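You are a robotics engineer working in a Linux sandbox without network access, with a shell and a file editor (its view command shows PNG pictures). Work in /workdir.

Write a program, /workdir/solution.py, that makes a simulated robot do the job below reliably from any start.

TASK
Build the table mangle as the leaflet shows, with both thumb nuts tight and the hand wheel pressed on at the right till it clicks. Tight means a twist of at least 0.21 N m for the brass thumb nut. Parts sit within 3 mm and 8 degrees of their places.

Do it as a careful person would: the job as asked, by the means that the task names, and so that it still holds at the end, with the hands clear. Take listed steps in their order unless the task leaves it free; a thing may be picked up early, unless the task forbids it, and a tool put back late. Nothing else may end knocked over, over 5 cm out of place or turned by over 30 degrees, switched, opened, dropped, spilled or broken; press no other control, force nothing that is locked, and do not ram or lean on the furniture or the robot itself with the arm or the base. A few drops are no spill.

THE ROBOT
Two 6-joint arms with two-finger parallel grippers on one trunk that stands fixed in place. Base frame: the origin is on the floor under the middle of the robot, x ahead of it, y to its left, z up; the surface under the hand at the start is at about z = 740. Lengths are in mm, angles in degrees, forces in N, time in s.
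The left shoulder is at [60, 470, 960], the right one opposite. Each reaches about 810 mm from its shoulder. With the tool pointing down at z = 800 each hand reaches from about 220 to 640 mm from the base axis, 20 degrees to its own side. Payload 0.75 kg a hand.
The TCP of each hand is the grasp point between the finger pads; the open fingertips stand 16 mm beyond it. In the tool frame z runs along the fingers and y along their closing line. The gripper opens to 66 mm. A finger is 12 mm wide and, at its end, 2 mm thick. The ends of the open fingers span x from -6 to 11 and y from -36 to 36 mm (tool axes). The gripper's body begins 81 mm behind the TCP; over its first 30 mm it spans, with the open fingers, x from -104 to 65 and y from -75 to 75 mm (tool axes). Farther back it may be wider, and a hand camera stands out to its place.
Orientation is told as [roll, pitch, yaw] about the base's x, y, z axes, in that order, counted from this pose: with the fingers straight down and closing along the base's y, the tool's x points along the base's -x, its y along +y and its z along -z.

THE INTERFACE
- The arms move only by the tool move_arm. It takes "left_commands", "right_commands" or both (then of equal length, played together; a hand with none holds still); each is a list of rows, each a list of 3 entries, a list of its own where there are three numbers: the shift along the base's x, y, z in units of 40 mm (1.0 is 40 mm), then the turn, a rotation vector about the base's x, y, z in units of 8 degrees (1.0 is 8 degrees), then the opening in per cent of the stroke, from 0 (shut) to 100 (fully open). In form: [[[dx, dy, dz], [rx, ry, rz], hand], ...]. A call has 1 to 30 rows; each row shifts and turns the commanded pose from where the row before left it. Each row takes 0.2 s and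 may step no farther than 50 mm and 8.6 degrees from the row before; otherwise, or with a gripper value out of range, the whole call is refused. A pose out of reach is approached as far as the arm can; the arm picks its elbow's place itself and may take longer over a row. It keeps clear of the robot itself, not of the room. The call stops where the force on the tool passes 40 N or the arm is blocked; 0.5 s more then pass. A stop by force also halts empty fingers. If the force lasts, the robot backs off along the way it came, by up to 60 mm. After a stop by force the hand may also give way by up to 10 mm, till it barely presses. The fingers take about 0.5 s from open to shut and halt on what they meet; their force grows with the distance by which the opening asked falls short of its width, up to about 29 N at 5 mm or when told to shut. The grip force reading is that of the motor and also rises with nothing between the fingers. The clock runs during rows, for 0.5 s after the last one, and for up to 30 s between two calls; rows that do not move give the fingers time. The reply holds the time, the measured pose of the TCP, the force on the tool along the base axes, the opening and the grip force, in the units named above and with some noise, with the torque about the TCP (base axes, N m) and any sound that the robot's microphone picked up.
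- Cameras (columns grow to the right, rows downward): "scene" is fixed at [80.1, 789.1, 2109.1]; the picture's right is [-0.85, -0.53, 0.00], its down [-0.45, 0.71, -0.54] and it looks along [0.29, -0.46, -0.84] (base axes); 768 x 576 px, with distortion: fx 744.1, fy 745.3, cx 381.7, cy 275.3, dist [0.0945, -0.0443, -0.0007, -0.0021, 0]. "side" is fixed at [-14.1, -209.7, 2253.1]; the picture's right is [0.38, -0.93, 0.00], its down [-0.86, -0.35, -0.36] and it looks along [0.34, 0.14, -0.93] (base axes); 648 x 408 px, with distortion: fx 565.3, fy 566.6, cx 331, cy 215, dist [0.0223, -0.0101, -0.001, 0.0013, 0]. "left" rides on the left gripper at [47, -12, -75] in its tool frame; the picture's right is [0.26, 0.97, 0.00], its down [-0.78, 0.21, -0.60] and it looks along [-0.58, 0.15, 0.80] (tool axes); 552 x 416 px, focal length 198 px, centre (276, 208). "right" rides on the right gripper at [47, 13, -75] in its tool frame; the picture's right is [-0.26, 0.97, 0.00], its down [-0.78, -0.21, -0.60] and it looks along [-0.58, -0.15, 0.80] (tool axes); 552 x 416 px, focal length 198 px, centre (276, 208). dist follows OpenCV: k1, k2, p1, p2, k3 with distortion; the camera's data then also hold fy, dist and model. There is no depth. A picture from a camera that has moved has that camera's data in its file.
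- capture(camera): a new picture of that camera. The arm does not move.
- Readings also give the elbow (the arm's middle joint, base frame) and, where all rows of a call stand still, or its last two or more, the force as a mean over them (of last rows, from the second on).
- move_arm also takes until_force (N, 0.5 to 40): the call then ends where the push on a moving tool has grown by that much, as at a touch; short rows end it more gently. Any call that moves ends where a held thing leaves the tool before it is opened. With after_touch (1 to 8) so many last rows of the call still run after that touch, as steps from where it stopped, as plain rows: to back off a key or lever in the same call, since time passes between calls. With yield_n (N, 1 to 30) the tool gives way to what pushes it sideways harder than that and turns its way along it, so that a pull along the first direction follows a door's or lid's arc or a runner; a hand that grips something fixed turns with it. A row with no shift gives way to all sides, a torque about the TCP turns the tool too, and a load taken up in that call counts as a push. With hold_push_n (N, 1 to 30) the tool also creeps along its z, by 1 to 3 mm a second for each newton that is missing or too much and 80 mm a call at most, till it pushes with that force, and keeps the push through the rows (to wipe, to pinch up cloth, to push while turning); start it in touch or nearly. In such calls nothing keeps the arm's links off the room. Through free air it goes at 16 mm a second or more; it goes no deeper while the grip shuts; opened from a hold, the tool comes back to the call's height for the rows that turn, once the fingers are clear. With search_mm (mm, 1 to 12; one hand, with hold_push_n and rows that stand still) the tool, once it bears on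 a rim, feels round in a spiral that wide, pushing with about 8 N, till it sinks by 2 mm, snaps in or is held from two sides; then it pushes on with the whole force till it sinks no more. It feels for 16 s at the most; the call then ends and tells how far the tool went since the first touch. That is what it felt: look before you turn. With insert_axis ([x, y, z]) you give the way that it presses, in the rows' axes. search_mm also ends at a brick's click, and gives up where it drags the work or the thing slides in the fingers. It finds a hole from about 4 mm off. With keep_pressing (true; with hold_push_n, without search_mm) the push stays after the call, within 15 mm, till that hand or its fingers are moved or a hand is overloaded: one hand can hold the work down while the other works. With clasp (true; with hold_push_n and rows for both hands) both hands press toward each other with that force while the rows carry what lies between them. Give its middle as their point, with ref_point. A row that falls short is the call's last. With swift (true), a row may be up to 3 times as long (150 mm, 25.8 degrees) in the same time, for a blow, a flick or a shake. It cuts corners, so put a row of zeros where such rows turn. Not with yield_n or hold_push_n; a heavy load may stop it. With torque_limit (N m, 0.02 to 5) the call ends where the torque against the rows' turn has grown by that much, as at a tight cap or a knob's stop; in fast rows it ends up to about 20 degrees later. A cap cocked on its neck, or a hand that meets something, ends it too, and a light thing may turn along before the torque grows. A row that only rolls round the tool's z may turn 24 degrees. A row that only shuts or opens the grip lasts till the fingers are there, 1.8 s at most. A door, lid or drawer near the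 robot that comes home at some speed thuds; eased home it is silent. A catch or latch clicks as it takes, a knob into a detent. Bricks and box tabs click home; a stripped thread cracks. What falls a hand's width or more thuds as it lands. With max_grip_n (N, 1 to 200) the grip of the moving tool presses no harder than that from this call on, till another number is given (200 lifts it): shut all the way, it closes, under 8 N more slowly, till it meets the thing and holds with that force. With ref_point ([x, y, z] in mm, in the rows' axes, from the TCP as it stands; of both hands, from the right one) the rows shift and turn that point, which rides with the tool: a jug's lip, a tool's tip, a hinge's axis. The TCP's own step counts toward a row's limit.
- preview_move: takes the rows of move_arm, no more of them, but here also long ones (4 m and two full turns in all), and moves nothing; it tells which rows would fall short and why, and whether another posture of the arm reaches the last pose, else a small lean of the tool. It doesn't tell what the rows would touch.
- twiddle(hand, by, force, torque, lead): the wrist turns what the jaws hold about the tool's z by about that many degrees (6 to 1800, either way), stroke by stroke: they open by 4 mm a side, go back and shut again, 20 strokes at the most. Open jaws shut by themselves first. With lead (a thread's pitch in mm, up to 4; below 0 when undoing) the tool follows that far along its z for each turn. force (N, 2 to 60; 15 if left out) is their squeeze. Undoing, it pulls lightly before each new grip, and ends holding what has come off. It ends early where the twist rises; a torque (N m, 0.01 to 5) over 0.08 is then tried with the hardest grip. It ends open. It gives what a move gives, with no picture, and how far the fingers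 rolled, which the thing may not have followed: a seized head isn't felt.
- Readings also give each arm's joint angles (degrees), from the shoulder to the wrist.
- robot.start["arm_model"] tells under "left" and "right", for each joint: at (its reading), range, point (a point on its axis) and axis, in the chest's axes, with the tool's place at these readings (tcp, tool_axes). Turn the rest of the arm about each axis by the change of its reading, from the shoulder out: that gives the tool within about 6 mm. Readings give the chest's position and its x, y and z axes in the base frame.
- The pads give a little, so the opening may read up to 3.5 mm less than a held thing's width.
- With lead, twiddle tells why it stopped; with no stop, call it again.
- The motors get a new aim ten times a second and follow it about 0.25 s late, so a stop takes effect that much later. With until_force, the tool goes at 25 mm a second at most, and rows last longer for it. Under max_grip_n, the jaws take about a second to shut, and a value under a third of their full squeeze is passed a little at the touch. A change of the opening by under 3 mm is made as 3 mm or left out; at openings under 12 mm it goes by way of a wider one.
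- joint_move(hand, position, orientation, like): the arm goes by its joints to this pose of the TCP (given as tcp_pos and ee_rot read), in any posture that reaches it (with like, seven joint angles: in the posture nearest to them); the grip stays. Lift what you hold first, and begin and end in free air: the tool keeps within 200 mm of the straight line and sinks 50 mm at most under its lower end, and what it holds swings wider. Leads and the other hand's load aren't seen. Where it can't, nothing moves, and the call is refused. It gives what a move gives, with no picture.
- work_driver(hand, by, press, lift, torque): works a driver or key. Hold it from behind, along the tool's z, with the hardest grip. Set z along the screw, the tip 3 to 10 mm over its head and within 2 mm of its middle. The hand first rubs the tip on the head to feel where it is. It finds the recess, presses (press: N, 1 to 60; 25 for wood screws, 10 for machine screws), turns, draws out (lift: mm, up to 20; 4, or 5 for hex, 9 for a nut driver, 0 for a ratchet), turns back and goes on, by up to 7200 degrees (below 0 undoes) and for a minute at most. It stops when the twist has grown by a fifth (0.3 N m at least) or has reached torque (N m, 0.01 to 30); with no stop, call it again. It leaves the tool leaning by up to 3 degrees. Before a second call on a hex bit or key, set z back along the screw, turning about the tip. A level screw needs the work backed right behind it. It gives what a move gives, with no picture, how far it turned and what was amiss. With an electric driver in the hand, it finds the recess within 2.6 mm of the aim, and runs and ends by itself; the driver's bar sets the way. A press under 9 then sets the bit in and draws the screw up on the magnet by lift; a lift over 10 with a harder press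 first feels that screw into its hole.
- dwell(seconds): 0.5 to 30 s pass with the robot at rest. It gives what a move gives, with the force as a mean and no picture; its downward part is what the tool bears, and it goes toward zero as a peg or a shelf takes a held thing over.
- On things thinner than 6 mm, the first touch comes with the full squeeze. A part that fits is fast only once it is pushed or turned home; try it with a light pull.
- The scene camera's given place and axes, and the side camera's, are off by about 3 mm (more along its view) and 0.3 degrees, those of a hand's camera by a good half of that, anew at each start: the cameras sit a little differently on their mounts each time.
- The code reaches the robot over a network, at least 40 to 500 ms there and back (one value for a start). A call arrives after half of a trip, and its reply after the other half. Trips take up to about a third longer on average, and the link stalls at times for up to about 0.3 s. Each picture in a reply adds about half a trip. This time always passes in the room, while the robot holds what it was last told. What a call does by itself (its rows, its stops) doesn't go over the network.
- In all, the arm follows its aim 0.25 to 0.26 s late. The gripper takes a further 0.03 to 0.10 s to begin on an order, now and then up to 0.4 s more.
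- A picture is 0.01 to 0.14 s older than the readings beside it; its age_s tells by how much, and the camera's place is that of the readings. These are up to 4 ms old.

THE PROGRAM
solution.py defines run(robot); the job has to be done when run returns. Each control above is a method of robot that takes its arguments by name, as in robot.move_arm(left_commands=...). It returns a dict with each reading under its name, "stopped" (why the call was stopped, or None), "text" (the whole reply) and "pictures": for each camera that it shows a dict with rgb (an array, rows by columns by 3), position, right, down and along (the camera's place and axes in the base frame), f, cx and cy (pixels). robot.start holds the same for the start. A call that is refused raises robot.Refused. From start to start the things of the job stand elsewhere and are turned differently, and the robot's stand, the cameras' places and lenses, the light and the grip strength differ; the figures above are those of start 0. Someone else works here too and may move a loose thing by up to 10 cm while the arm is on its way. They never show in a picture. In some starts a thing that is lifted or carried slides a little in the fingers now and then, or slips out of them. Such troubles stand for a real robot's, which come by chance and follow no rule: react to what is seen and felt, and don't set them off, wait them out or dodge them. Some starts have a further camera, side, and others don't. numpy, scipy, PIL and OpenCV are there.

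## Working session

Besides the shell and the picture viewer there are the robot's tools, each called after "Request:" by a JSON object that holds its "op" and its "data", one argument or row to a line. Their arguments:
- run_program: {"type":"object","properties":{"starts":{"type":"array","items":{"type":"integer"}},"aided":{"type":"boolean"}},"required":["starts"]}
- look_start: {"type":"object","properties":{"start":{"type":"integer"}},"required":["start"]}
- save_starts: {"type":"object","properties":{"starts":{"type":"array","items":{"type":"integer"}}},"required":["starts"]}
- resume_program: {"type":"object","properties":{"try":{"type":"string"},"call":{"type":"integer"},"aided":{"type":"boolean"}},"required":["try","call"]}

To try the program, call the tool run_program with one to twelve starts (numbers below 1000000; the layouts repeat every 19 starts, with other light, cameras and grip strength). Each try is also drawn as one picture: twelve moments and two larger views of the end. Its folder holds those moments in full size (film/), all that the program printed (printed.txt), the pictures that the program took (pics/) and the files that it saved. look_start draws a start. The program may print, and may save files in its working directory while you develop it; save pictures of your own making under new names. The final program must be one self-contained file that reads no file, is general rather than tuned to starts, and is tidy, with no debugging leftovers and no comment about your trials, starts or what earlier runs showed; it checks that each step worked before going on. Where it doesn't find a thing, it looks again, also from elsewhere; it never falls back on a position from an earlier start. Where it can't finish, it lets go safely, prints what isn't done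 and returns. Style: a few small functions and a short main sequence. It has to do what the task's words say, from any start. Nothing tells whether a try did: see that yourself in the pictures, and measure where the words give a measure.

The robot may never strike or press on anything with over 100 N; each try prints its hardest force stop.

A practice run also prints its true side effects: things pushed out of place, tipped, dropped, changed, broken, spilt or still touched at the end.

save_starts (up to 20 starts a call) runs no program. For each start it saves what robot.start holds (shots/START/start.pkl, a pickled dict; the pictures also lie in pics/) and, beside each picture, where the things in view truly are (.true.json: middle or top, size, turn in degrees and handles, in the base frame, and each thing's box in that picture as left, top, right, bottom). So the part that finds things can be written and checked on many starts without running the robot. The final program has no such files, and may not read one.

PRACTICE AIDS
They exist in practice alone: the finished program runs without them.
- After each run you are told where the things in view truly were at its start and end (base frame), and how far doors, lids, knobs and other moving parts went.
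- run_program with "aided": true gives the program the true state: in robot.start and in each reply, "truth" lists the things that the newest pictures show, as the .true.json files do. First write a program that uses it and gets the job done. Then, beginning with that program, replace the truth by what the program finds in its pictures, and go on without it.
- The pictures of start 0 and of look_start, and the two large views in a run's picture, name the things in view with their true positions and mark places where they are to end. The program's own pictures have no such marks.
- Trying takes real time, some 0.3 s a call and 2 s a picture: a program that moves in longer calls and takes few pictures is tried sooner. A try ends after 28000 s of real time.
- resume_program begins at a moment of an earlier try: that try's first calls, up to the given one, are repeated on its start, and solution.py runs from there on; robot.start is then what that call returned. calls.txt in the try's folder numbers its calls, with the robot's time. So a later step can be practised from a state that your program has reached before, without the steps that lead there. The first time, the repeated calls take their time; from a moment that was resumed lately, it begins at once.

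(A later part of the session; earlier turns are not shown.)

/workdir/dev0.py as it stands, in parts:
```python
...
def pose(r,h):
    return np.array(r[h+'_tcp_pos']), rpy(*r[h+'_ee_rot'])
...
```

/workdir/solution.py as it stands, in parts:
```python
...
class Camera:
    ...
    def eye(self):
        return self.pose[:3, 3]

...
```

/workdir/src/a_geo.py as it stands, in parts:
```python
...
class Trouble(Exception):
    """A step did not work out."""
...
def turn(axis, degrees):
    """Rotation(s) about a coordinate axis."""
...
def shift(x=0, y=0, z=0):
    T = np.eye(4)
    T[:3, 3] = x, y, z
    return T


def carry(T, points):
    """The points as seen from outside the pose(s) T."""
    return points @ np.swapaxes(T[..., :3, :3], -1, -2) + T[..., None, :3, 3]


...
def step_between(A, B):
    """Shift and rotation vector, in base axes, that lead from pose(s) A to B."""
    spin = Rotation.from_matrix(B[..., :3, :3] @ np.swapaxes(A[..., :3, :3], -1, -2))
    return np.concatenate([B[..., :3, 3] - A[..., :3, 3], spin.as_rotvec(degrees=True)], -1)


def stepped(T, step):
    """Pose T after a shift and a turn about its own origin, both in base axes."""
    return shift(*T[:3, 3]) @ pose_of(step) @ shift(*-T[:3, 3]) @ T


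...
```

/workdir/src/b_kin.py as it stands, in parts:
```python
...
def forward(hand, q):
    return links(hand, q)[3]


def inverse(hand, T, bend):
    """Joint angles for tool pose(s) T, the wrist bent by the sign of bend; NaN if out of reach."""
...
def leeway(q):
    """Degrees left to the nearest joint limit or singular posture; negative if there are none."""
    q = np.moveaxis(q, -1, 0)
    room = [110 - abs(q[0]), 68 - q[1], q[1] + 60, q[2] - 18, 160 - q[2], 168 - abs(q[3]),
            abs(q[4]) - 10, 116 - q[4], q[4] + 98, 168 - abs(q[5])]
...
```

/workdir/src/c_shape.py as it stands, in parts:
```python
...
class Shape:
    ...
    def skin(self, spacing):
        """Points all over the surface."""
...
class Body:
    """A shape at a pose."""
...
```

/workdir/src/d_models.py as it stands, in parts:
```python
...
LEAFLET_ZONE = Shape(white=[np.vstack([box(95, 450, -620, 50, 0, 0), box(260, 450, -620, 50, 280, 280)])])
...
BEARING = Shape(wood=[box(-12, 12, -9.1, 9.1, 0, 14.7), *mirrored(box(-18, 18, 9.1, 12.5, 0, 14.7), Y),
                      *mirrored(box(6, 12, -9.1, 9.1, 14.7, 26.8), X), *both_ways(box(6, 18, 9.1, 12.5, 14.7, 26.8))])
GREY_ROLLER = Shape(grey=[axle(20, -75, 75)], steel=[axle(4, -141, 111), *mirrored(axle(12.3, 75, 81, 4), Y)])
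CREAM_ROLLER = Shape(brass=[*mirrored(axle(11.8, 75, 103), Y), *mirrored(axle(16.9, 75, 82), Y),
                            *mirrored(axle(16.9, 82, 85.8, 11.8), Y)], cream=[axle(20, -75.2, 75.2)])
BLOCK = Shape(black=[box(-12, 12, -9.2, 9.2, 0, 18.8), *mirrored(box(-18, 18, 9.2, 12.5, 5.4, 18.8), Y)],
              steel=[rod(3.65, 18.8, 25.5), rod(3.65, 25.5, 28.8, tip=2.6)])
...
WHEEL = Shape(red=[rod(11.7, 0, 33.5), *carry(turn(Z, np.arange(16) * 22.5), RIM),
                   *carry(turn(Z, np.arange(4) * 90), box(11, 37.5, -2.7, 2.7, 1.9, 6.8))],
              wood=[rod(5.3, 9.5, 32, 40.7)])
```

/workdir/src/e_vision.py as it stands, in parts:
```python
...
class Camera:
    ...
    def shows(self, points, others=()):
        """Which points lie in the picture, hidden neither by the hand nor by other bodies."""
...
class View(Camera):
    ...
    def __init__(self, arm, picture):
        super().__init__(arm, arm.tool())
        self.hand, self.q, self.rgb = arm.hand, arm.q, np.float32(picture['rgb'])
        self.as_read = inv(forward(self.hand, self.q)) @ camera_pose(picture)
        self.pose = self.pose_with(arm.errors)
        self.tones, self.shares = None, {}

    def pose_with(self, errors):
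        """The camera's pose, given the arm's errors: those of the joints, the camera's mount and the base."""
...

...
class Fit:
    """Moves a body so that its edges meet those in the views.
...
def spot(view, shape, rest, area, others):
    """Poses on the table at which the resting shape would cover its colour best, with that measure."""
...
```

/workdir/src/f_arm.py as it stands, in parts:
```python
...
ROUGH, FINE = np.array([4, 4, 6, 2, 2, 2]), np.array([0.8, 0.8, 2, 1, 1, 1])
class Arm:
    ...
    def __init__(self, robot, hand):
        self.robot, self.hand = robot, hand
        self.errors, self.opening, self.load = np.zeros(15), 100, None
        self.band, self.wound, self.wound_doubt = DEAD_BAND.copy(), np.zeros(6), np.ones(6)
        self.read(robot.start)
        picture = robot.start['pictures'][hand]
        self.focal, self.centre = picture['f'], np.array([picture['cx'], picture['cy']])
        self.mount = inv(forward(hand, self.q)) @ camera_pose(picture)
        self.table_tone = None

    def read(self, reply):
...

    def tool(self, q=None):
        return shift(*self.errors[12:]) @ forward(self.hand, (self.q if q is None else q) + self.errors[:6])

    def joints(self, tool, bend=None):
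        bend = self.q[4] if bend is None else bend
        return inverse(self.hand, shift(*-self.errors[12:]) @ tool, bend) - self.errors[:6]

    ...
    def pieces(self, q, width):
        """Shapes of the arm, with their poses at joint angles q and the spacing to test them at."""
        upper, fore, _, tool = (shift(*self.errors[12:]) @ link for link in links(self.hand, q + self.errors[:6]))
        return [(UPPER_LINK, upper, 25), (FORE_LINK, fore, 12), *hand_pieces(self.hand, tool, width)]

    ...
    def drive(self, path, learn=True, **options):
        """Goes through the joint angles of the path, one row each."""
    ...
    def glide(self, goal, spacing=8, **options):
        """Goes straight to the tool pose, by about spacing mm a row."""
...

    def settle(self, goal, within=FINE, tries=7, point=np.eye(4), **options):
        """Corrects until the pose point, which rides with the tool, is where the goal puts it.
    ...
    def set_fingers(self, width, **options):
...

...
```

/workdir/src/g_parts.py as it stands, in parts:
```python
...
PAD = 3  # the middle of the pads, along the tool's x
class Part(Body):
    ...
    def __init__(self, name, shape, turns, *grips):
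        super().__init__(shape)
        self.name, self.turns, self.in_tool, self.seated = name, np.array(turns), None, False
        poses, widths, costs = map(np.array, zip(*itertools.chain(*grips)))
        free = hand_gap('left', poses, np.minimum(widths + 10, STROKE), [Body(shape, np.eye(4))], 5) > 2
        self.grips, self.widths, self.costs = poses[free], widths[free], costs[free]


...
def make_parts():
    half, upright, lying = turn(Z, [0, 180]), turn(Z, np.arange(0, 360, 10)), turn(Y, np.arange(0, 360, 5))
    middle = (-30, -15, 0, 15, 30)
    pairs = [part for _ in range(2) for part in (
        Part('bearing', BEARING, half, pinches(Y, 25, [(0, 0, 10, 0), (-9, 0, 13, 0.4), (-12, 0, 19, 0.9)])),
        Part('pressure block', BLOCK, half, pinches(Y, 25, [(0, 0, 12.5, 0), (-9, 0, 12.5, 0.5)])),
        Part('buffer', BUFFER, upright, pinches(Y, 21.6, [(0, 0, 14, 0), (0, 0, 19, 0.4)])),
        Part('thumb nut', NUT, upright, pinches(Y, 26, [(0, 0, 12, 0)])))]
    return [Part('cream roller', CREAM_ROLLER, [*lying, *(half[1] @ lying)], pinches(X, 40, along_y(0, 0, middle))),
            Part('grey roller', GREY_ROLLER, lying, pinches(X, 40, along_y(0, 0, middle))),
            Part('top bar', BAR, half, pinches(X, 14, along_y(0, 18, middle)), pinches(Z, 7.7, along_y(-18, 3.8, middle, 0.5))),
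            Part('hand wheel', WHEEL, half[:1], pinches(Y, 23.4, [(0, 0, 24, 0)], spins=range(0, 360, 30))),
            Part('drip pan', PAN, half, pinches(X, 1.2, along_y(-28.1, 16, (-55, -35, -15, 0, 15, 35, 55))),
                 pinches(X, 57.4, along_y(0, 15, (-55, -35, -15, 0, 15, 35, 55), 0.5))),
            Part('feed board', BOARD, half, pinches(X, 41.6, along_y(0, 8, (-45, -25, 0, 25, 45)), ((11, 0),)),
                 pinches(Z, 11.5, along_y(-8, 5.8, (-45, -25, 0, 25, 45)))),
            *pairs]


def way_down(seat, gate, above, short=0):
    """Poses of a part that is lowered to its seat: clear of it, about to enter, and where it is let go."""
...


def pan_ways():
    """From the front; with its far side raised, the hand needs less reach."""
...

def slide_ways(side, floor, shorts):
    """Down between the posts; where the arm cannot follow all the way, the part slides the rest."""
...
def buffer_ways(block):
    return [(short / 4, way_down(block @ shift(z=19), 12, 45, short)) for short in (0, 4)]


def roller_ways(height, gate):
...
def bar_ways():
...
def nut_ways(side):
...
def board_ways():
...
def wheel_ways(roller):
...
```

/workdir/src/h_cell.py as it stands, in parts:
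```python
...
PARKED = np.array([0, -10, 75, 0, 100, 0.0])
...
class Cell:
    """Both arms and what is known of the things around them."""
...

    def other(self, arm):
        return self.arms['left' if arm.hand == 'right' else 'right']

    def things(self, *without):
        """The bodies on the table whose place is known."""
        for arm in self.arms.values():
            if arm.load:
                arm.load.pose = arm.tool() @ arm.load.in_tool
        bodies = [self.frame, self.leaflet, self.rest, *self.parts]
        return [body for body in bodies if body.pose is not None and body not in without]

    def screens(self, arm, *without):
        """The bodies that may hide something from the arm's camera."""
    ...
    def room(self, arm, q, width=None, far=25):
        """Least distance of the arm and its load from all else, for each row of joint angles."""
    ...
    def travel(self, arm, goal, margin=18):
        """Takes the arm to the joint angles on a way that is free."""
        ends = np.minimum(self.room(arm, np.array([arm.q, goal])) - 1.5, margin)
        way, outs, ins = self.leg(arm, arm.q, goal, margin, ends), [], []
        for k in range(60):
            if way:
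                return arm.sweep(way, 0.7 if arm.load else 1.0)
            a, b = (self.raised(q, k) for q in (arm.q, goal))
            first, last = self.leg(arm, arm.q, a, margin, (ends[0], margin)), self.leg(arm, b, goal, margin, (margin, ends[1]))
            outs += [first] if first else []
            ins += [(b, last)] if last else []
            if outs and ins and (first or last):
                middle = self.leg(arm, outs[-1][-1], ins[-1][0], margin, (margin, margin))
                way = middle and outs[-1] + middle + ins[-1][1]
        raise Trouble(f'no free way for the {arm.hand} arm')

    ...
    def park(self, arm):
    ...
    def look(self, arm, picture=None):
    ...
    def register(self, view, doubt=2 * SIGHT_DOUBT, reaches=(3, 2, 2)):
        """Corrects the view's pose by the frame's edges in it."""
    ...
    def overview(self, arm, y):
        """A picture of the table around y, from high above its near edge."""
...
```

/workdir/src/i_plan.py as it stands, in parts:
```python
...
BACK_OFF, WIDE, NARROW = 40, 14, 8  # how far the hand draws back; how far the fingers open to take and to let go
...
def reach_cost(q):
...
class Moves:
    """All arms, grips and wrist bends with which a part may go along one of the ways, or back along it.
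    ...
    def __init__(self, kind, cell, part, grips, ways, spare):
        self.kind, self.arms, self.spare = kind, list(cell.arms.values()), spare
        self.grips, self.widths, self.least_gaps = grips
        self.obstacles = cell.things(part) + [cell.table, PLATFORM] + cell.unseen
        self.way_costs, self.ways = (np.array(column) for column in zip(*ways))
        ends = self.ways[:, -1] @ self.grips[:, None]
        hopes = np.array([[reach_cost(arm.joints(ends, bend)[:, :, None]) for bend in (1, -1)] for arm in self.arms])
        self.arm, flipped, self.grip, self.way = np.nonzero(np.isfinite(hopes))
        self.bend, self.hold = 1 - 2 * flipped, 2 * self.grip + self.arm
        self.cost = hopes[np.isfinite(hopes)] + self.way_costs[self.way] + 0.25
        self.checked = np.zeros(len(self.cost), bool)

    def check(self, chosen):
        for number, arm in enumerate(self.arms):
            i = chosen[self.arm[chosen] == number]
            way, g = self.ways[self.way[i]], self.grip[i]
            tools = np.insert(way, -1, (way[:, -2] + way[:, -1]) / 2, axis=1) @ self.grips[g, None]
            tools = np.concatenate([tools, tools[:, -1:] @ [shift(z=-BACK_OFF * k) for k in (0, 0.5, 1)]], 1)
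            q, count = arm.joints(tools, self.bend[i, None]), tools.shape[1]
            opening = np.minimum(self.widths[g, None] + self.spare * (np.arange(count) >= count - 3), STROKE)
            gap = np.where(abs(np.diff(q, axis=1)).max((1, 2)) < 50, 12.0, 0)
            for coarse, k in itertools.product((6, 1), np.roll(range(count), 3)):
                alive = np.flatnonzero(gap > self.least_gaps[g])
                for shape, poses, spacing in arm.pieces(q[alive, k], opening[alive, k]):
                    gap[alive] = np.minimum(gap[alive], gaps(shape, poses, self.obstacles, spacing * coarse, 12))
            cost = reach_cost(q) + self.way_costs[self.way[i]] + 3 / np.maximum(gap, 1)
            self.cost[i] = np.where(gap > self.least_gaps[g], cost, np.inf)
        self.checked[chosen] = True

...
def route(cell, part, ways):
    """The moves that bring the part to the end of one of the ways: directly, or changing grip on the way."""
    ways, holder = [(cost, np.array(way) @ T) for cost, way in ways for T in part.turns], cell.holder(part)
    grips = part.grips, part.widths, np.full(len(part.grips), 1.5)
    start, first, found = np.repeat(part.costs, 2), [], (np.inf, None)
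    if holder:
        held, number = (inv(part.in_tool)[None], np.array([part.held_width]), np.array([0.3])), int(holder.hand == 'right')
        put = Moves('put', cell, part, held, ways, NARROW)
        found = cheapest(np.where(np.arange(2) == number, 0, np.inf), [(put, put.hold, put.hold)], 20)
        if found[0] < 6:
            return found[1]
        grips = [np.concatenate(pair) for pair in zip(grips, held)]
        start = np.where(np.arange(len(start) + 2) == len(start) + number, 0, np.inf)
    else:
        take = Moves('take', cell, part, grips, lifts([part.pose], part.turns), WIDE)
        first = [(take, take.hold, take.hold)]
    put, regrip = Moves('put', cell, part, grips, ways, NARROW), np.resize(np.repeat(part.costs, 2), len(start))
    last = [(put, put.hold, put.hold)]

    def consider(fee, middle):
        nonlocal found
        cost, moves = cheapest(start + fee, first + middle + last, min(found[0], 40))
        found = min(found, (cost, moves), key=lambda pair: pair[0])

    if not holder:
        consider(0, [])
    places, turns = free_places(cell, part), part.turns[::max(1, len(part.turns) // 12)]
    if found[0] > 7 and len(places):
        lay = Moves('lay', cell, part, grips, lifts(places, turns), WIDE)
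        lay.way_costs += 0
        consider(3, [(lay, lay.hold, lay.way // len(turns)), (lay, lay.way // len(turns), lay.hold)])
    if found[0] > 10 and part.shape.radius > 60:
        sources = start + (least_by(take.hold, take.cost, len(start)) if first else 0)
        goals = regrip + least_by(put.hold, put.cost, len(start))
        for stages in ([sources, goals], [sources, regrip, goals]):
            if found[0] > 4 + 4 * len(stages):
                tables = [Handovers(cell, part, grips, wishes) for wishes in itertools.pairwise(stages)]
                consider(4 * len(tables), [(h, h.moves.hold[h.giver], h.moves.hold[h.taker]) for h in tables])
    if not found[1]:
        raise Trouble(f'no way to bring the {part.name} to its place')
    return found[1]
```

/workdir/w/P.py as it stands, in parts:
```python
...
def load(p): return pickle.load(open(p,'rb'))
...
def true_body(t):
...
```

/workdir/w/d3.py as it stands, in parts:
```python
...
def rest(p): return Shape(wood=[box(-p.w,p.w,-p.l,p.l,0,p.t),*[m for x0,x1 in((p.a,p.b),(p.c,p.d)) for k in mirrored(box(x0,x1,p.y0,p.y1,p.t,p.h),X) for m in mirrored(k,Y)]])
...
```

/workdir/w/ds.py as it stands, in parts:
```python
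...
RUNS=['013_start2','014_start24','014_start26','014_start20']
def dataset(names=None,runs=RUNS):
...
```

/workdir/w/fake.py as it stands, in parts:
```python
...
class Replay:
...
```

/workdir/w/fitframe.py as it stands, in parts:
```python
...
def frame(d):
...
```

```bash
cd /workdir && python - <<'E'
p='/workdir/src/i_plan.py'; s=open(p).read()
s=s.replace("self.grips, self.widths, self.least_gaps = grips","self.grips, self.widths, self.grip_costs, self.least_gaps = grips")
s=s.replace("""        self.cost = hopes[np.isfinite(hopes)] + self.way_costs[self.way] + 0.25
""","""        self.fee = self.way_costs[self.way] + self.grip_costs[self.grip] / 2
        self.cost = self.fee + hopes[np.isfinite(hopes)] + 0.25
""")
s=s.replace("cost = reach_cost(q) + self.way_costs[self.way[i]] + 3 / np.maximum(gap, 1)","cost = self.fee[i] + reach_cost(q) + 3 / np.maximum(gap, 1)")
s=s.replace("self.way_costs, self.ways = (np.array","way_costs, self.ways = (np.array").replace("self.way_costs[self.way] + self.grip_costs[self.grip]","way_costs[self.way] + grip_costs[self.grip]").replace("self.widths, self.grip_costs, self","self.widths, grip_costs, self")
s=s.replace("""    grips = part.grips, part.widths, np.full(len(part.grips), 1.5)
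    start, first, found = np.repeat(part.costs, 2), [], (np.inf, None)""","""    grips = part.grips, part.widths, part.costs, np.full(len(part.grips), 1.5)
    start, first, found = np.zeros(2 * len(part.grips)), [], (np.inf, None)""")
s=s.replace("held, number = (inv(part.in_tool)[None], np.array([part.held_width]), np.array([0.3])), int(holder.hand == 'right')","held, number = [np.array([x]) for x in (inv(part.in_tool), part.held_width, 0, 0.3)], int(holder.hand == 'right')")
s=s.replace("put, regrip = Moves('put', cell, part, grips, ways, NARROW), np.resize(np.repeat(part.costs, 2), len(start))","put = Moves('put', cell, part, grips, ways, NARROW)")
s=s.replace("        lay.way_costs += 0\n","")
s=s.replace("goals = regrip + least_by","goals = least_by").replace("[sources, regrip, goals]","[sources, np.zeros(len(start)), goals]")
open(p,'w').write(s)

p='/workdir/src/g_parts.py'; s=open(p).read()
s=s.replace("""        self.name, self.turns, self.in_tool, self.seated = name, np.array(turns), None, False
""","""        self.name, self.turns, self.rests = name, np.array(turns), [shift(z=-shape.corners[0, 2])]
        self.in_tool, self.held_width, self.seated = None, 0, False
""")
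s=s.replace("turn(Y, np.arange(0, 360, 5))","turn(Y, np.arange(0, 360, 8))")
s=s.replace("[(0, 0, 14, 0), (0, 0, 19, 0.4)]","[(0, 0, 14, 0), (0, 0, 19, 0.6)], spins=(0, 5)")
s=s.replace("return [(short / 4, way_down(block @ shift(z=19), 12, 45, short)) for short in (0, 4)]","return [(short / 4, way_down(block @ shift(z=19), 12.5, 45, short)) for short in (0, 4, 8, 12)]")
open(p,'w').write(s)

p='/workdir/src/h_cell.py'; s=open(p).read()
s=s.replace('''    def things(self, *without):''','''    def holder(self, part):
        return next((arm for arm in self.arms.values() if arm.load is part), None)

    def things(self, *without):''')
open(p,'w').write(s)
E
cat > w/pl.py <<'E'
exec(open('/workdir/w/P.py').read())
L=load('/workdir/w/layouts.pkl'); t=time.time(); PARTS=make_parts(); print('make',time.time()-t,[(p.name,len(p.grips)) for p in PARTS[:10]])
def setup(s):
    st=load(f'/workdir/shots/{s}/start.pkl'); c=Cell(types.SimpleNamespace(start=st))
    c.frame.pose=c.table.pose=shift(*{5:(640,100),15:(640,100),1:(590,150)}.get(s,(590,100)),740)
    for a in c.arms.values(): a.q=PARKED.copy()
    c.parts=PARTS
    for p in PARTS: p.pose=None; p.seated=False
    for t in L[s]:
        b=true_body(t); p=[p for p in PARTS if p.shape is b.shape and p.pose is None][0]; p.pose=b.pose
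        if b.shape is CREAM_ROLLER: c.rest.pose=b.pose@shift(42.2,0,-28)
    c.unseen=[Body(LEAFLET_ZONE,c.frame.pose)]; return c
def steps(c):
    F=c.frame.pose; I=np.eye(4)
    S=[('drip pan',pan_ways(),shift(z=10))]+[('bearing',slide_ways(s,49,(0,25,50)),shift(0,95*s,49)) for s in(-1,1)]+[('grey roller',roller_ways(68,84),shift(z=68)),('cream roller',roller_ways(108,182),shift(z=108))]
    S+=[('pressure block',slide_ways(s,120,(0,20)),shift(0,95*s,120)) for s in(-1,1)]+[('buffer',buffer_ways(shift(0,95*s,120)),shift(0,95*s,139)) for s in(-1,1)]
    S+=[('top bar',bar_ways(),shift(z=166))]+[('thumb nut',nut_ways(s),shift(-19.5*s,95*s,174)) for s in(-1,1)]+[('feed board',board_ways(),shift(-52,0,66)),('hand wheel',wheel_ways(shift(z=68)),shift(0,-116,68)@turn(X,90))]
    return [(n,[(k,F@np.array(w)) for k,w in ways],F@seat) for n,ways,seat in S]
def desc(o,seat=None):
    T=o.way[-1]@o.grip; q=o.arm.joints(o.way@o.grip,o.bend)
    return f"{o.kind}:{o.arm.hand[0]} c{o.cost:.1f} w{o.width:.0f} t{np.degrees(np.arccos(-T[2,2])):.0f} az{np.degrees(np.arctan2(T[1,2],T[0,2])):.0f}{'v^'[int(T[2,0]>0)]} L{leeway(q).min():.0f}"+(f' s{o.way[-1][2,3]-seat[2,3]:.0f}' if o.kind=='put' and seat is not None else '')+(' >'+desc(o.taker) if o.taker else '')
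if __name__=='__main__':
  only=os.environ.get('ONLY')
  for s in map(int,sys.argv[1:]):
    c=setup(s); print('== layout',s)
    for name,ways,seat in steps(c):
        t=time.time(); ps=[p for p in c.parts if p.name==name and not p.seated]; p=min(ps,key=lambda p:p.pose[1,3])
        if not only or name.split()[-1] in only.split(','):
            try: txt=' | '.join(desc(m,seat) for m in route(c,p,ways))
            except Trouble as e: txt='--------'
            print(f'{name:15s}{time.time()-t:4.1f}s',txt,flush=True)
        p.pose=seat; p.seated=True
E
(OMP_NUM_THREADS=1 timeout 560 python w/pl.py 2 7 > w/o1.txt 2>&1 & OMP_NUM_THREADS=1 timeout 560 python w/pl.py 5 1 > w/o2.txt 2>&1; wait); cat w/o1.txt w/o2.txt
```

```text
make 4.020314931869507 [('cream roller', 752), ('grey roller', 676), ('top bar', 392), ('hand wheel', 1068), ('drip pan', 1655), ('feed board', 1106), ('bearing', 720), ('pressure block', 480), ('buffer', 960), ('thumb nut', 240)]
== layout 2
drip pan        9.6s --------
bearing         1.4s take:l c1.5 w25 t48 az-20v L18 | put:l c2.5 w25 t48 az0v L1 s0
bearing         1.6s take:l c1.0 w25 t54 az-14v L27 | put:l c1.2 w25 t54 az0v L20 s0
grey roller     9.9s take:l c1.1 w40 t16 az-17v L8 | put:l c0.7 w40 t48 az-0v L17 s0
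cream roller    1.7s take:l c0.8 w40 t10 az20^ L21 | put:l c0.8 w40 t25 az-14^ L16 s0
pressure block  8.6s take:l c1.0 w25 t0 az-30v L13 | lay:l c0.8 w25 t0 az-60v L34 | lay:l c1.4 w25 t60 az-60v L21 | put:l c2.7 w25 t60 az0v L8 s20
pressure block  0.9s take:l c1.2 w25 t12 az-21v L29 | put:l c2.1 w25 t12 az0v L22 s0
buffer          4.6s take:r c0.9 w22 t54 az24^ L24 | put:r c1.6 w22 t54 az5^ L9 s0
buffer          4.2s take:l c1.2 w22 t54 az-80v L13 | put:l c1.2 w22 t54 az0v L20 s0
top bar         0.5s take:l c0.7 w14 t42 az-85^ L26 | put:l c0.8 w14 t42 az-90^ L11 s0
thumb nut       4.3s take:r c1.2 w26 t54 az65v L21 | put:r c0.8 w26 t54 az30v L19 s12
thumb nut      17.1s take:r c1.2 w26 t12 az35v L14 | lay:r c1.0 w26 t12 az60v L23 | lay:l c1.1 w26 t24 az-60v L21 | put:l c0.7 w26 t24 az-30v L38 s12
feed board     37.7s take:l c1.4 w42 t0 az-99v L22 | pass:l c1.3 w42 t16 az-20v L34 >pass:r c0.6 w12 t95 az52^ L37 | put:r c2.9 w12 t84 az42v L4 s2
hand wheel      0.4s take:r c0.6 w23 t42 az6v L14 | put:r c0.7 w23 t62 az58^ L13 s0
== layout 7
drip pan        2.1s take:r c0.7 w1 t54 az96v L28 | lay:r c0.8 w1 t54 az90v L15 | lay:l c0.8 w1 t12 az-90v L26 | put:l c1.9 w1 t14 az-57v L11 s4
bearing         0.5s take:l c1.4 w25 t54 az-18v L23 | put:l c2.2 w25 t54 az0v L2 s0
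bearing         1.6s take:l c1.2 w25 t54 az-4v L15 | put:l c1.2 w25 t54 az0v L20 s0
grey roller     3.7s --------
cream roller    4.9s take:l c1.7 w40 t25 az-7^ L8 | put:l c0.9 w40 t25 az-14^ L16 s0
pressure block  0.7s take:l c1.2 w25 t54 az-26v L17 | put:l c3.0 w25 t54 az0v L7 s20
pressure block  0.9s take:l c1.3 w25 t18 az-17v L24 | put:l c2.0 w25 t18 az0v L26 s0
buffer          4.4s take:r c0.9 w22 t54 az82v L25 | put:r c1.6 w22 t54 az5v L8 s0
buffer          3.5s take:l c1.1 w22 t36 az-47v L13 | put:l c1.2 w22 t36 az0v L31 s0
top bar         0.8s take:l c1.1 w14 t42 az-122^ L7 | put:l c0.8 w14 t42 az-90^ L11 s0
thumb nut       4.1s take:r c1.2 w26 t54 az46v L21 | put:r c0.8 w26 t54 az30v L19 s12
thumb nut      10.2s take:r c1.2 w26 t18 az36v L22 | lay:r c1.1 w26 t18 az90v L27 | lay:l c1.6 w26 t60 az-60v L19 | put:l c0.4 w26 t60 az-70v L38 s12
feed board     38.0s take:l c1.4 w42 t0 az95v L23 | pass:l c1.3 w42 t27 az-0v L39 >pass:r c0.6 w12 t82 az105v L33 | put:r c2.9 w12 t84 az36^ L3 s2
hand wheel      0.4s take:r c0.5 w23 t48 az54v L15 | put:r c0.7 w23 t50 az61^ L14 s0
make 4.001658916473389 [('cream roller', 752), ('grey roller', 676), ('top bar', 392), ('hand wheel', 1068), ('drip pan', 1655), ('feed board', 1106), ('bearing', 720), ('pressure block', 480), ('buffer', 960), ('thumb nut', 240)]
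== layout 5
drip pan        3.9s take:r c0.8 w1 t54 az93v L29 | pass:r c2.6 w1 t39 az102v L7 >pass:l c0.9 w1 t39 az-137^ L16 | put:l c3.1 w1 t27 az-28^ L12 s12
bearing         0.4s take:l c1.4 w25 t60 az31^ L16 | put:l c9.3 w25 t60 az-2^ L-1 s50
bearing         1.2s take:l c1.2 w25 t54 az-33v L18 | put:l c1.3 w25 t54 az0v L17 s0
grey roller     6.6s take:l c1.3 w40 t21 az-9^ L8 | put:l c0.8 w40 t52 az-8^ L13 s0
cream roller    3.6s take:l c0.9 w40 t24 az-73v L16 | put:l c1.5 w40 t36 az-43v L8 s0
pressure block  0.6s take:l c1.5 w25 t60 az-34^ L15 | put:l c5.5 w25 t60 az-2^ L0 s20
pressure block  0.6s take:l c1.4 w25 t24 az-20^ L20 | put:l c2.0 w25 t24 az0^ L20 s0
buffer         14.4s take:l c1.4 w22 t60 az-70v L14 | put:l c5.8 w22 t60 az-10v L6 s12
buffer          3.1s take:l c0.8 w22 t66 az-43v L19 | put:l c1.1 w22 t66 az0v L22 s0
top bar         1.7s take:l c0.9 w14 t54 az-85v L18 | put:l c2.7 w14 t55 az-83v L8 s5
thumb nut       6.2s take:r c1.1 w26 t6 az24v L16 | lay:r c1.0 w26 t6 az60v L25 | lay:r c1.2 w26 t66 az60v L23 | put:r c0.8 w26 t66 az50v L10 s12
thumb nut      10.8s take:r c1.1 w26 t12 az24v L19 | lay:r c1.1 w26 t12 az60v L16 | lay:l c1.2 w26 t66 az-60v L19 | put:l c0.4 w26 t66 az10v L32 s12
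feed board     30.4s take:l c1.1 w42 t0 az88^ L26 | pass:l c1.6 w42 t53 az-8^ L42 >pass:r c1.2 w12 t74 az94v L42 | put:r c4.2 w12 t84 az42^ L1 s2
hand wheel      0.4s take:r c0.7 w23 t48 az54v L9 | put:r c0.8 w23 t68 az46^ L8 s0
== layout 1
drip pan        7.1s take:r c1.6 w57 t54 az73v L32 | pass:r c2.3 w57 t58 az84v L32 >pass:l c0.7 w1 t47 az-1^ L25 | put:l c2.8 w1 t20 az-38^ L20 s8
bearing         1.7s take:l c1.0 w25 t54 az20v L29 | put:l c1.4 w25 t54 az0v L12 s0
bearing         1.6s take:l c1.1 w25 t54 az11v L22 | put:l c1.3 w25 t54 az0v L17 s0
grey roller     5.2s take:l c1.3 w40 t14 az-29v L5 | put:l c0.6 w40 t34 az-22v L16 s0
cream roller    1.7s take:l c0.6 w40 t12 az-62v L18 | put:l c0.6 w40 t20 az-38v L21 s0
pressure block  0.7s take:l c1.2 w25 t54 az-35v L13 | put:l c2.8 w25 t54 az0v L19 s20
pressure block  0.9s take:l c1.2 w25 t12 az-18v L27 | put:l c2.1 w25 t12 az0v L28 s0
buffer          2.6s take:l c1.2 w22 t54 az-32v L10 | put:l c1.2 w22 t54 az0v L18 s0
buffer          3.6s take:l c1.1 w22 t54 az-80v L21 | put:l c1.2 w22 t54 az0v L15 s0
top bar         0.4s take:l c0.7 w14 t42 az-91v L25 | put:l c0.7 w14 t42 az-90v L20 s0
thumb nut       9.4s take:r c1.1 w26 t12 az35v L21 | lay:r c1.0 w26 t12 az60v L23 | lay:l c1.6 w26 t60 az-60v L22 | put:l c0.5 w26 t60 az-10v L24 s12
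thumb nut      14.7s take:r c1.3 w26 t54 az10v L15 | lay:r c1.1 w26 t54 az90v L24 | lay:l c1.6 w26 t60 az-60v L22 | put:l c0.4 w26 t60 az20v L41 s12
feed board     38.2s take:l c1.3 w42 t6 az99^ L23 | pass:l c2.1 w42 t33 az-18v L13 >pass:r c1.6 w12 t120 az24v L18 | put:r c4.4 w12 t84 az42^ L1 s2
hand wheel      0.4s take:r c0.5 w23 t42 az-13^ L18 | put:r c0.8 w23 t70 az52v L9 s0
```

```bash
cd /workdir && python - <<'E'
p='/workdir/src/f_arm.py'; s=open(p).read()
s=s.replace("""        self.errors, self.opening, self.load = np.zeros(15), 100, None
""","""        self.errors, self.drift, self.opening, self.load = np.zeros(15), np.eye(4), 100, None
""")
s=s.replace("""    def tool(self, q=None):
        return shift(*self.errors[12:]) @ forward(""","""    def base(self):
        return self.drift @ shift(*self.errors[12:])

    def tool(self, q=None):
        return self.base() @ forward(""")
s=s.replace("inverse(self.hand, shift(*-self.errors[12:]) @ tool, bend)","inverse(self.hand, inv(self.base()) @ tool, bend)")
s=s.replace("(shift(*self.errors[12:]) @ link for link","(self.base() @ link for link")
open(p,'w').write(s)
p='/workdir/src/e_vision.py'; s=open(p).read()
s=s.replace("self.pose = self.pose_with(arm.errors)","self.pose = arm.drift @ self.pose_with(arm.errors)")
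open(p,'w').write(s)
p='/workdir/src/h_cell.py'; s=open(p).read()
s=s.replace("""        ends = np.minimum(self.room(""","""        arm.drift = np.eye(4)
        ends = np.minimum(self.room(""")
open(p,'w').write(s)
E
cat > src/j_find.py <<'E'
# ---------------------------------------------------------------- finding the parts

ROUGHLY_LYING, LYING = np.array([6, 6, 2, 0.5, 0.5, 10]), np.array([3, 3, 1.5, 0.4, 0.4, 6])
SURE = 0.58


def fit_lying(cell, part, pose, views, doubt, reaches):
    """Fits a part that lies on the table."""
    body = Body(part.shape, pose)
    return Fit(body, views, cell.things(part), doubt, reaches, pivot=shift(*body.middle()))


def search(cell, part, views):
    """Looks for the part all over the table in the views, and takes the best fit for its pose if it is good."""
    def area(step):
        x, y = np.meshgrid(np.arange(-270, 260, step), np.arange(-620, 560, step))
        return carry(cell.table.pose, np.dstack([x, y, 0 * x]))

    part.pose, fits = None, []
    others = cell.things() + [Body(LEAFLET_ZONE, cell.frame.pose)]
    found = [(score, pose, view) for view in views for rest in part.rests
             for score, pose in spot(view, part.shape, rest, area, others)]
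    for score, pose, view in sorted(found, key=lambda item: -item[0])[:5]:
        middle = Body(part.shape, pose).middle()
        if all(norm(middle - fit.body.middle()) > 6 for _, fit in fits):
            near = [v for v in views if v is view or v.shows(carry(pose, part.shape.skin(10)), others).mean() > 0.6]
            for yaw in part.mix_ups:
                turned = shift(*middle) @ turn(Z, yaw) @ shift(*-middle) @ pose
                first = fit_lying(cell, part, turned, [view], ROUGHLY_LYING, (5, 3, 2))
                fits.append((score, fit_lying(cell, part, first.pose, near, LYING, (3, 2, 2))))
    if fits:
        score, best = max(fits, key=lambda item: item[1].score + 0.3 * item[0])
        cell.note('search', part, score, best, fits)
        if best.score + 0.3 * score > 0.68:
            part.pose = best.pose
    return part.pose is not None


def overviews(cell, places):
    views = []
    for y in places:
        arm = cell.arms['left' if y > 50 else 'right']
        cell.park(cell.other(arm))
        views.append(cell.overview(arm, y))
    return views


def find_parts(cell):
    """Takes stock of the table; looks again from elsewhere for what is missing."""
    views = []
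    for places in ((-250, -50, 150, 400), (480, 280, 0, -170), (-320, -100, 100, 340)):
        views += overviews(cell, places)
        for part in cell.parts:
            if part.pose is None and search(cell, part, views) and part.shape is GREY_ROLLER:
                cell.rest.pose = part.pose @ shift(-42.2, 0, -28)
        if all(part.pose is not None for part in cell.parts):
            break
    cell.unseen = [Body(LEAFLET_ZONE, cell.frame.pose)]


def find_again(cell, part, near):
    """Looks for a part that has gone from the point near."""
    part.pose, views = None, []
    for offset in (0, -90, 90, -200, 200, -400, 400):
        views += overviews(cell, [int(np.clip(near[1] + offset, -330, 480))])
        if len(views) > 1 and search(cell, part, views):
            return
    raise Trouble(f'the {part.name} was not found')
E
cat > src/k_hand.py <<'E'
# ---------------------------------------------------------------- taking and placing

SLIPPED, HELD = np.array([5, 1, 5, 2, 10, 2]), np.array([1.5, 0.7, 1.5, 1, 2.5, 1])


def sight_lying(cell, arm, part, doubt, reaches):
    """Corrects the pose of a part that is about to be taken; returns how it has moved."""
    view, giver, before = cell.look(arm), cell.holder(part), part.pose
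    doubt = np.array([3, 3, 3, 1.5, 1.5, 1.5]) if giver else doubt
    fit = Fit(part, [view], cell.screens(arm, part), doubt, reaches, pivot=shift(*part.middle()))
    cell.note('lying', part, view, fit)
    if fit.score < 0.45:
        if giver:
            raise Trouble(f'the {part.name} is not seen in the other hand')
        if not search(cell, part, [view]):
            find_again(cell, part, before[:3, 3])
        raise Trouble(f'the {part.name} was not where it had been')
    part.pose = fit.pose
    if giver:
        part.in_tool = inv(giver.tool()) @ part.pose
    return part.pose @ inv(before)


def sight_held(cell, arm, doubt=HELD, reaches=(3, 2, 2), at_frame=False):
    """Measures how the part lies in the hand and, at the frame, where the hand truly is."""
    part, view = arm.load, cell.look(arm)
    for _ in range(1 + at_frame):
        fit = Fit(Body(part.shape, arm.tool() @ part.in_tool), [view], cell.screens(arm, part), doubt, reaches,
                  pivot=arm.tool() @ shift(PAD, 0, 6))
        cell.note('held', part, view, fit)
        if fit.score > 0.35:
            part.in_tool = inv(arm.tool()) @ fit.pose
        if at_frame:
            before = view.pose
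            cell.note('frame', cell.frame, view, cell.register(view))
            arm.drift, at_frame, doubt, reaches = view.pose @ inv(before) @ arm.drift, False, HELD, (2,)
    return fit.score


def grasp(cell, part, move):
    """Goes to the part, looks at it again and shuts the fingers on it."""
    arm, goal = move.arm, move.way[-1] @ move.grip
    arm.set_fingers(move.width + WIDE)
    cell.travel(arm, arm.joints(goal @ shift(z=-BACK_OFF), move.bend))
    seen = sight_lying(cell, arm, part, ROUGHLY_LYING, (10, 6, 4, 3, 2, 2)) @ goal
    if norm(step_between(goal, seen)) > 9:
        raise Trouble(f'the {part.name} lies otherwise than was thought')
    arm.settle(seen @ shift(z=-BACK_OFF), ROUGH)
    arm.glide(seen @ shift(z=-4))
    seen = sight_lying(cell, arm, part, LYING / 2, (3, 2, 2)) @ seen
    cell.note('settle', arm.settle(seen, np.array([1.2, 1.2, 1.5, 1.5, 1.5, 1.5])))
    arm.set_fingers(0)
    cell.note('width', arm.width, move.width, arm.reply[arm.hand + '_grip_force'])
    if not -4 < arm.width - move.width < 3:
        arm.set_fingers(move.width + WIDE)
        arm.glide(arm.tool() @ shift(z=-BACK_OFF))
        raise Trouble(f'the fingers missed the {part.name}')
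    part.in_tool, part.held_width = inv(arm.tool()) @ part.pose, move.width
    part.in_tool[1, 3] = inv(move.grip)[1, 3] + (carry(inv(move.grip) - part.in_tool, carry(move.grip, np.zeros((1, 3))))[0, 1]
                                                 - inv(move.grip)[1, 3] + part.in_tool[1, 3])
    arm.load = part


def let_go(cell, arm, spare):
    """Opens the fingers and draws the hand back along them."""
    cell.things()
    part, arm.load = arm.load, None
    arm.drive([arm.q], learn=False)
    arm.set_fingers(part.held_width + spare)
    arm.glide(arm.tool() @ shift(z=-BACK_OFF))


def take(cell, part, move):
    cell.park(cell.other(move.arm))
    grasp(cell, part, move)
    move.arm.glide(shift(z=30) @ move.arm.tool())
    sight_held(cell, move.arm, SLIPPED, (8, 5, 3, 2, 2))


def hand_over(cell, part, move):
    giver, taker = move.arm, move.taker.arm
    cell.park(taker)
    cell.travel(giver, giver.joints(move.way[-1] @ move.grip, move.bend))
    giver.settle(move.way[-1] @ move.grip, ROUGH)
    sight_held(cell, giver, SLIPPED, (8, 5, 3, 2, 2))
    width = part.held_width
    grasp(cell, part, move.taker._replace(way=[giver.tool() @ part.in_tool]))
    giver.load = None
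    giver.set_fingers(width + WIDE)
    giver.glide(giver.tool() @ shift(z=-BACK_OFF))
    cell.park(giver)
    sight_held(cell, taker, SLIPPED, (8, 5, 3, 2, 2))


def lay(cell, part, move):
    arm = move.arm
    cell.travel(arm, arm.joints(move.way[0] @ move.grip, move.bend))
    sight_held(cell, arm, SLIPPED, (8, 5, 3, 2, 2))
    goal = move.way[-1] @ inv(part.in_tool)
    arm.glide(shift(z=6) @ goal)
    arm.glide(shift(z=-4) @ goal, 4)
    cell.note('lay', step_between(goal, arm.tool()))
    let_go(cell, arm, WIDE)
    part.pose = move.way[-1]


def fetch(cell, part, ways):
    """Gets the part into a hand that can put it in; returns that move."""
    for _ in range(6):
        move = route(cell, part, ways)[0]
        cell.note('move', move)
        if move.kind == 'put':
            return move
        {'take': take, 'pass': hand_over, 'lay': lay}[move.kind](cell, part, move)
    raise Trouble(f'no good grip on the {part.name}')


def line_up(cell, part, move):
    """Brings the part to the gate of its way."""
    arm, (hover, gate, _) = move.arm, move.way
    cell.travel(arm, arm.joints(hover @ move.grip, move.bend))
    sight_held(cell, arm, SLIPPED, (8, 5, 3, 2, 2), at_frame=True)
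    near = stepped(gate, 4 * step_between(gate, hover) / norm(hover[:3, 3] - gate[:3, 3]))
    arm.settle(hover @ inv(part.in_tool), ROUGH, point=part.in_tool)
    arm.glide(near @ inv(part.in_tool))
    sight_held(cell, arm, at_frame=True)
    cell.note('settle', arm.settle(gate @ inv(part.in_tool), point=part.in_tool))


def enter(cell, part, move):
    """Lowers the part from the gate to the end of its way, feeling around where it catches."""
    arm, (_, gate, end) = move.arm, move.way
    length = norm(end[:3, 3] - gate[:3, 3])
    step = step_between(gate, end) / length
    for depth in sorted({min(14, length + 3), length + 3}):
        goal = stepped(gate, step * min(depth, length))
        aim = shift(*step[:3] * max(depth - length, 0)) @ goal
        arm.glide(aim @ inv(part.in_tool), 4 if depth < 20 else 8, learn=False)
        for radius in (1.5, 2.5, None):
            short = step_between(arm.tool() @ part.in_tool, goal)
            cell.note('enter', depth, short, arm.reply[arm.hand + '_ft_force'])
            if short[:3] @ step[:3] < 4:
                break
            if not radius:
                raise Trouble(f'the {part.name} does not go in')
            a = np.linspace(0, 4 * np.pi, 17)
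            circles = [shift(x, y) @ aim @ inv(part.in_tool) for x, y in radius * np.c_[np.cos(a), np.sin(a)]]
            arm.drive(list(arm.joints(np.array([*circles, aim @ inv(part.in_tool)]))), learn=False)


def check_seat(cell, arm, part, seat):
    """Whether the part is seen to sit at the seat."""
    pose = min((seat @ T for T in part.turns), key=lambda T: norm(step_between(part.pose, T)[3:]))
    released, part.pose = part.pose, pose
    view = cell.look(arm)
    cell.note('frame', cell.frame, view, cell.register(view))
    fit = Fit(part, [view], cell.screens(arm, part), np.array([2, 2, 2, 3, 3, 3]), (5, 3, 2, 2))
    cell.note('seat', part, view, fit)
    return fit.score > 0.3 and norm(fit.step[:3]) < 3


def mount(cell, part, ways, seat):
    ways, seat = [(cost, cell.frame.pose @ np.array(way)) for cost, way in ways], cell.frame.pose @ seat
    for _ in range(3):
        try:
            move = fetch(cell, part, ways)
            break
        except Trouble as trouble:
            print(trouble)
    line_up(cell, part, move)
    enter(cell, part, move)
    let_go(cell, move.arm, NARROW)
    part.seated = check_seat(cell, move.arm, part, seat)
E
python - <<'E'
p='/workdir/src/g_parts.py'; s=open(p).read()
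s=s.replace("""        self.in_tool, self.held_width""","""        self.mix_ups = {BEARING: (0, 90), BLOCK: (0, 90), GREY_ROLLER: (0, 180), WHEEL: (0, 90, 180, 270)}.get(shape, (0,))
        if shape in (GREY_ROLLER, CREAM_ROLLER):
            self.rests = [shift(z=28)]
        self.in_tool, self.held_width""")
open(p,'w').write(s)
p='/workdir/src/h_cell.py'; s=open(p).read()
s=s.replace('''    def other(self, arm):''','''    def note(self, *_):
        pass

    def other(self, arm):''')
open(p,'w').write(s)
E
cat > w/sp2.py <<'E'
exec(open('/workdir/w/ds.py').read())
PARTS=make_parts()
for run in RUNS:
    D=list(dataset(['over'],[run])); d=D[0]; T=d.T
    c=Cell(Replay(f'runs/{run}/log.pkl')); c.frame.pose=c.table.pose=T['frame']; c.parts=PARTS
    for p in PARTS: p.pose=None
    def note(kind,part,score,best,fits):
        def err(f):
            b=min([b for b in d.bodies if b.shape is part.shape],key=lambda b:norm(b.middle()-f.body.middle())); e=norm(b.middle()-f.body.middle())
            return f"{'*' if e>9 else ''}{e:.0f},{(step_between(b.pose,f.pose)[5]+90)%180-90:.0f}"
        print(f'  {part.name:15s} {score:.2f}/{best.score:.2f} {err(best)}   |',' '.join(f'{s:.2f}/{f.score:.2f}:{err(f)}' for s,f in fits if f is not best))
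    c.note=note; t=time.time(); print(run)
    for p in PARTS:
        if not search(c,p,[e.v for e in D]): print('  NOT FOUND',p.name)
        if p.shape is GREY_ROLLER: c.rest.pose=p.pose@shift(-42.2,0,-28); print('   rest',xyz(inv(PARTS[0].pose)@c.rest.pose))
    print(time.time()-t)
E
python w/sp2.py
```

```text
013_start2
  cream roller    0.66/0.73 6,-1   | 0.50/0.14:*555,63 0.49/0.14:*671,31 0.48/0.18:*43,26
  grey roller     0.87/0.67 *25,-1   | 0.87/0.46:*20,-1 0.76/0.64:8,-1 0.76/0.46:7,-1 0.48/0.32:*682,24 0.48/0.28:*684,25 0.44/0.52:*707,11 0.44/0.36:*709,10 0.25/0.18:*678,9 0.25/0.15:*687,9
   rest [-127.43    2.31  -26.99    0.04    0.05   -0.15]
  top bar         0.73/0.74 6,0   | 0.74/0.73:6,0 0.64/0.73:6,0 0.33/0.30:*99,0 0.31/0.27:*108,0
  hand wheel      0.93/0.66 5,-52   | 0.93/0.63:5,37 0.93/0.65:5,38 0.93/0.64:5,-52 0.27/0.07:*242,85 0.27/0.05:*243,-11 0.27/0.05:*243,81 0.27/0.05:*244,-9
  drip pan        0.62/0.60 6,0   | 0.45/0.18:*84,6 0.43/0.06:*283,-7 0.42/0.31:*25,15 0.40/0.19:*209,7
  feed board      0.90/0.77 5,-1   | 0.56/0.36:*295,-9 0.54/0.24:*268,-9 0.42/0.29:*113,-0
  bearing         0.90/0.77 5,-0   | 0.90/0.39:4,81 0.84/0.33:*13,-89 0.84/0.72:4,-1 0.84/0.44:3,89 0.84/0.58:4,-2 0.77/0.40:3,-82 0.77/0.72:4,-1
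  pressure block  0.75/0.77 4,-1   | 0.75/0.49:5,-81 0.74/0.75:4,-1 0.74/0.52:3,-73
  buffer          0.86/0.89 5,67   | 0.85/0.86:4,37
  thumb nut       0.82/0.88 4,-32   | 0.77/0.73:5,10 0.73/0.75:5,59
  bearing         0.84/0.72 4,-1   | 0.84/0.33:*13,-89 0.77/0.40:3,-82 0.77/0.72:4,-1 0.71/0.49:*257,-3 0.71/0.50:*261,82 0.69/0.39:*355,-4 0.69/0.33:*355,-78
  pressure block  0.74/0.75 4,-1   | 0.74/0.52:3,-73 0.47/0.32:*20,-8 0.47/0.38:*20,78 0.42/0.26:*20,40 0.42/0.31:*17,-54
  buffer          0.85/0.86 4,37   | 0.58/0.24:8,10 0.56/0.32:*199,-36
  thumb nut       0.73/0.75 5,59   | 0.77/0.73:5,10 0.43/0.39:6,17
6.002686977386475
014_start24
  cream roller    0.81/0.69 2,0   | 0.48/0.09:*535,39 0.48/0.47:9,6 0.47/0.10:*706,5
  grey roller     0.90/0.63 *31,-0   | 0.90/0.45:*30,-1 0.45/0.15:*639,4 0.45/0.14:*636,3 0.40/0.17:*710,-5 0.40/0.17:*717,4 0.40/0.21:*683,6 0.40/0.18:*675,8 0.28/0.14:*925,78 0.28/0.13:*933,67
   rest [127.64  -0.71 -27.3    0.     0.04 179.31]
  top bar         0.73/0.72 1,0   | 0.72/0.69:1,0 0.34/0.13:*105,-18 0.32/0.28:*107,-0
  hand wheel      0.91/0.50 1,-60   | 0.91/0.47:1,33 0.91/0.47:1,-58 0.91/0.47:1,33
  drip pan        0.48/0.46 2,-1   | 0.57/0.28:*16,2 0.47/0.45:2,1 0.42/0.11:*656,5 0.29/0.22:*84,11
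  NOT FOUND drip pan
  feed board      0.89/0.78 1,0   | 0.56/0.24:*247,12 0.42/0.37:*109,0 0.35/0.08:*252,-28
  bearing         0.91/0.61 2,0   | 0.91/0.41:6,86 0.86/0.55:1,-1 0.86/0.35:6,83 0.86/0.25:*11,79 0.86/0.27:6,-8
  pressure block  0.86/0.46 1,-0   | 0.86/0.31:1,-76 0.85/0.32:6,87 0.85/0.28:6,10 0.82/0.45:3,-0 0.82/0.37:1,-74
  buffer          0.87/0.59 2,-0   | 0.90/0.50:3,80 0.85/0.48:1,-0
  thumb nut       0.72/0.57 4,-59   | 0.68/0.52:4,-73 0.54/0.41:3,-34
  bearing         0.86/0.55 1,-1   | 0.86/0.35:6,83 0.86/0.25:*11,79 0.86/0.27:6,-8 0.81/0.18:*16,90 0.81/0.26:*17,8
  pressure block  0.82/0.45 3,-0   | 0.82/0.37:1,-74 0.63/0.18:*13,27 0.63/0.14:*16,-53 0.59/0.36:*316,26 0.59/0.34:*314,-55
  buffer          0.90/0.50 3,80   | 0.65/0.18:*15,-22 0.60/0.36:*230,63
  thumb nut       0.68/0.52 4,-73   | 0.54/0.41:3,-34 0.49/0.37:*15,-43
4.900347948074341
014_start26
  cream roller    0.79/0.74 2,1   | 0.63/0.38:*12,10 0.50/0.13:*590,-32 0.50/0.17:*541,89 0.49/0.22:*617,-18
  grey roller     0.89/0.65 3,0   | 0.90/0.63:*31,1 0.90/0.36:*28,-1 0.89/0.47:5,0 0.54/0.15:*615,27 0.54/0.20:*614,27 0.42/0.13:*733,27 0.42/0.21:*730,26
   rest [ 41.03   0.52 -26.65  -0.01  -0.01  -0.52]
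  top bar         0.67/0.82 2,1   | 0.61/0.22:*12,13 0.36/0.37:*68,0 0.31/0.12:*98,47
  hand wheel      0.91/0.66 3,33   | 0.91/0.65:3,-59 0.91/0.66:3,32 0.91/0.66:3,-58
  drip pan        0.47/0.40 6,1   | 0.59/0.26:*26,2 0.38/0.08:*837,-27 0.36/0.28:*621,-9 0.29/0.18:*10,-33
  NOT FOUND drip pan
  feed board      0.85/0.76 2,1   | 0.54/0.54:*19,1 0.46/0.25:*117,-4 0.38/0.14:*391,-27 0.34/0.30:*89,-1
  bearing         0.90/0.74 1,1   | 0.90/0.42:4,-87 0.86/0.59:1,-1 0.86/0.38:3,-86 0.80/0.26:*13,-68 0.80/0.36:9,9 0.76/0.42:*337,-78 0.76/0.41:*332,9 0.71/0.41:*389,-15 0.71/0.35:*386,86
  pressure block  0.88/0.66 1,0   | 0.88/0.42:4,88 0.82/0.65:2,-0 0.82/0.49:2,-88
  buffer          0.89/0.86 1,-20   | 0.88/0.79:2,-38
  thumb nut       0.66/0.88 2,-76   | 0.76/0.75:3,-66
  bearing         0.86/0.59 1,-1   | 0.86/0.38:3,-86 0.80/0.26:*13,-68 0.80/0.36:9,9 0.76/0.42:*337,-78 0.76/0.41:*332,9 0.71/0.41:*389,-15 0.71/0.35:*386,86 0.70/0.41:*274,55 0.70/0.34:*281,-21
  pressure block  0.82/0.65 2,-0   | 0.82/0.49:2,-88 0.67/0.32:8,44 0.67/0.29:*13,-43 0.46/0.27:*217,-49 0.46/0.33:*216,38
  buffer          0.88/0.79 2,-38   | 0.56/0.33:*195,-23 0.55/0.31:*198,-24
  thumb nut       0.76/0.75 3,-66   | 
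5.434889793395996
014_start20
  cream roller    0.65/0.71 5,-1   | 0.62/0.70:5,-1 0.50/0.27:*443,-47
  grey roller     0.82/0.76 6,-1   | 0.83/0.67:*24,-1 0.83/0.45:*12,-1 0.82/0.43:5,-1 0.40/0.20:*452,84 0.40/0.24:*447,85 0.38/0.04:*543,-60 0.38/0.05:*543,-59 0.34/0.11:*711,-21 0.34/0.13:*711,-23
   rest [-43.29  -0.28 -27.54   0.04  -0.02 179.98]
  top bar         0.74/0.90 4,0   | 0.31/0.15:*109,-8
  hand wheel      0.88/0.77 4,-1   | 0.88/0.73:4,88 0.88/0.74:4,88 0.88/0.72:4,-2 0.30/0.10:*49,-18 0.30/0.11:*48,74 0.30/0.11:*51,-22 0.30/0.10:*49,73
  drip pan        0.45/0.51 4,1   | 0.42/0.51:5,-0 0.32/0.39:*387,-74 0.30/0.10:*183,72 0.30/0.11:*364,57
  NOT FOUND drip pan
  feed board      0.61/0.84 4,-0   | 0.33/0.14:*240,-10 0.30/0.30:*193,29 0.27/0.38:*162,-3 0.25/0.17:*227,31
  bearing         0.80/0.78 3,-0   | 0.84/0.35:4,-80 0.84/0.76:3,1 0.80/0.35:6,-84 0.79/0.75:4,0 0.79/0.45:7,87 0.72/0.48:*284,19 0.72/0.43:*287,-64
  pressure block  0.86/0.76 3,0   | 0.86/0.33:9,90 0.83/0.70:3,-1 0.83/0.49:3,-74
  buffer          0.83/0.86 2,-60   | 0.84/0.84:2,35
  thumb nut       0.86/0.81 3,34   | 0.70/0.79:3,18
  bearing         0.79/0.75 4,0   | 0.82/0.19:*22,81 0.82/0.19:*21,-5 0.79/0.45:7,87 0.72/0.48:*284,19 0.72/0.43:*287,-64 0.71/0.43:*294,-77 0.71/0.38:*299,14 0.69/0.48:*216,-30 0.69/0.39:*214,54
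  pressure block  0.83/0.70 3,-1   | 0.83/0.49:3,-74 0.66/0.18:*16,43 0.66/0.23:*19,-46 0.46/0.17:*184,-39 0.46/0.21:*191,53
  buffer          0.84/0.84 2,35   | 0.63/0.26:*16,-55 0.55/0.27:*173,-17
  thumb nut       0.70/0.79 3,18   | 
5.803951263427734
```

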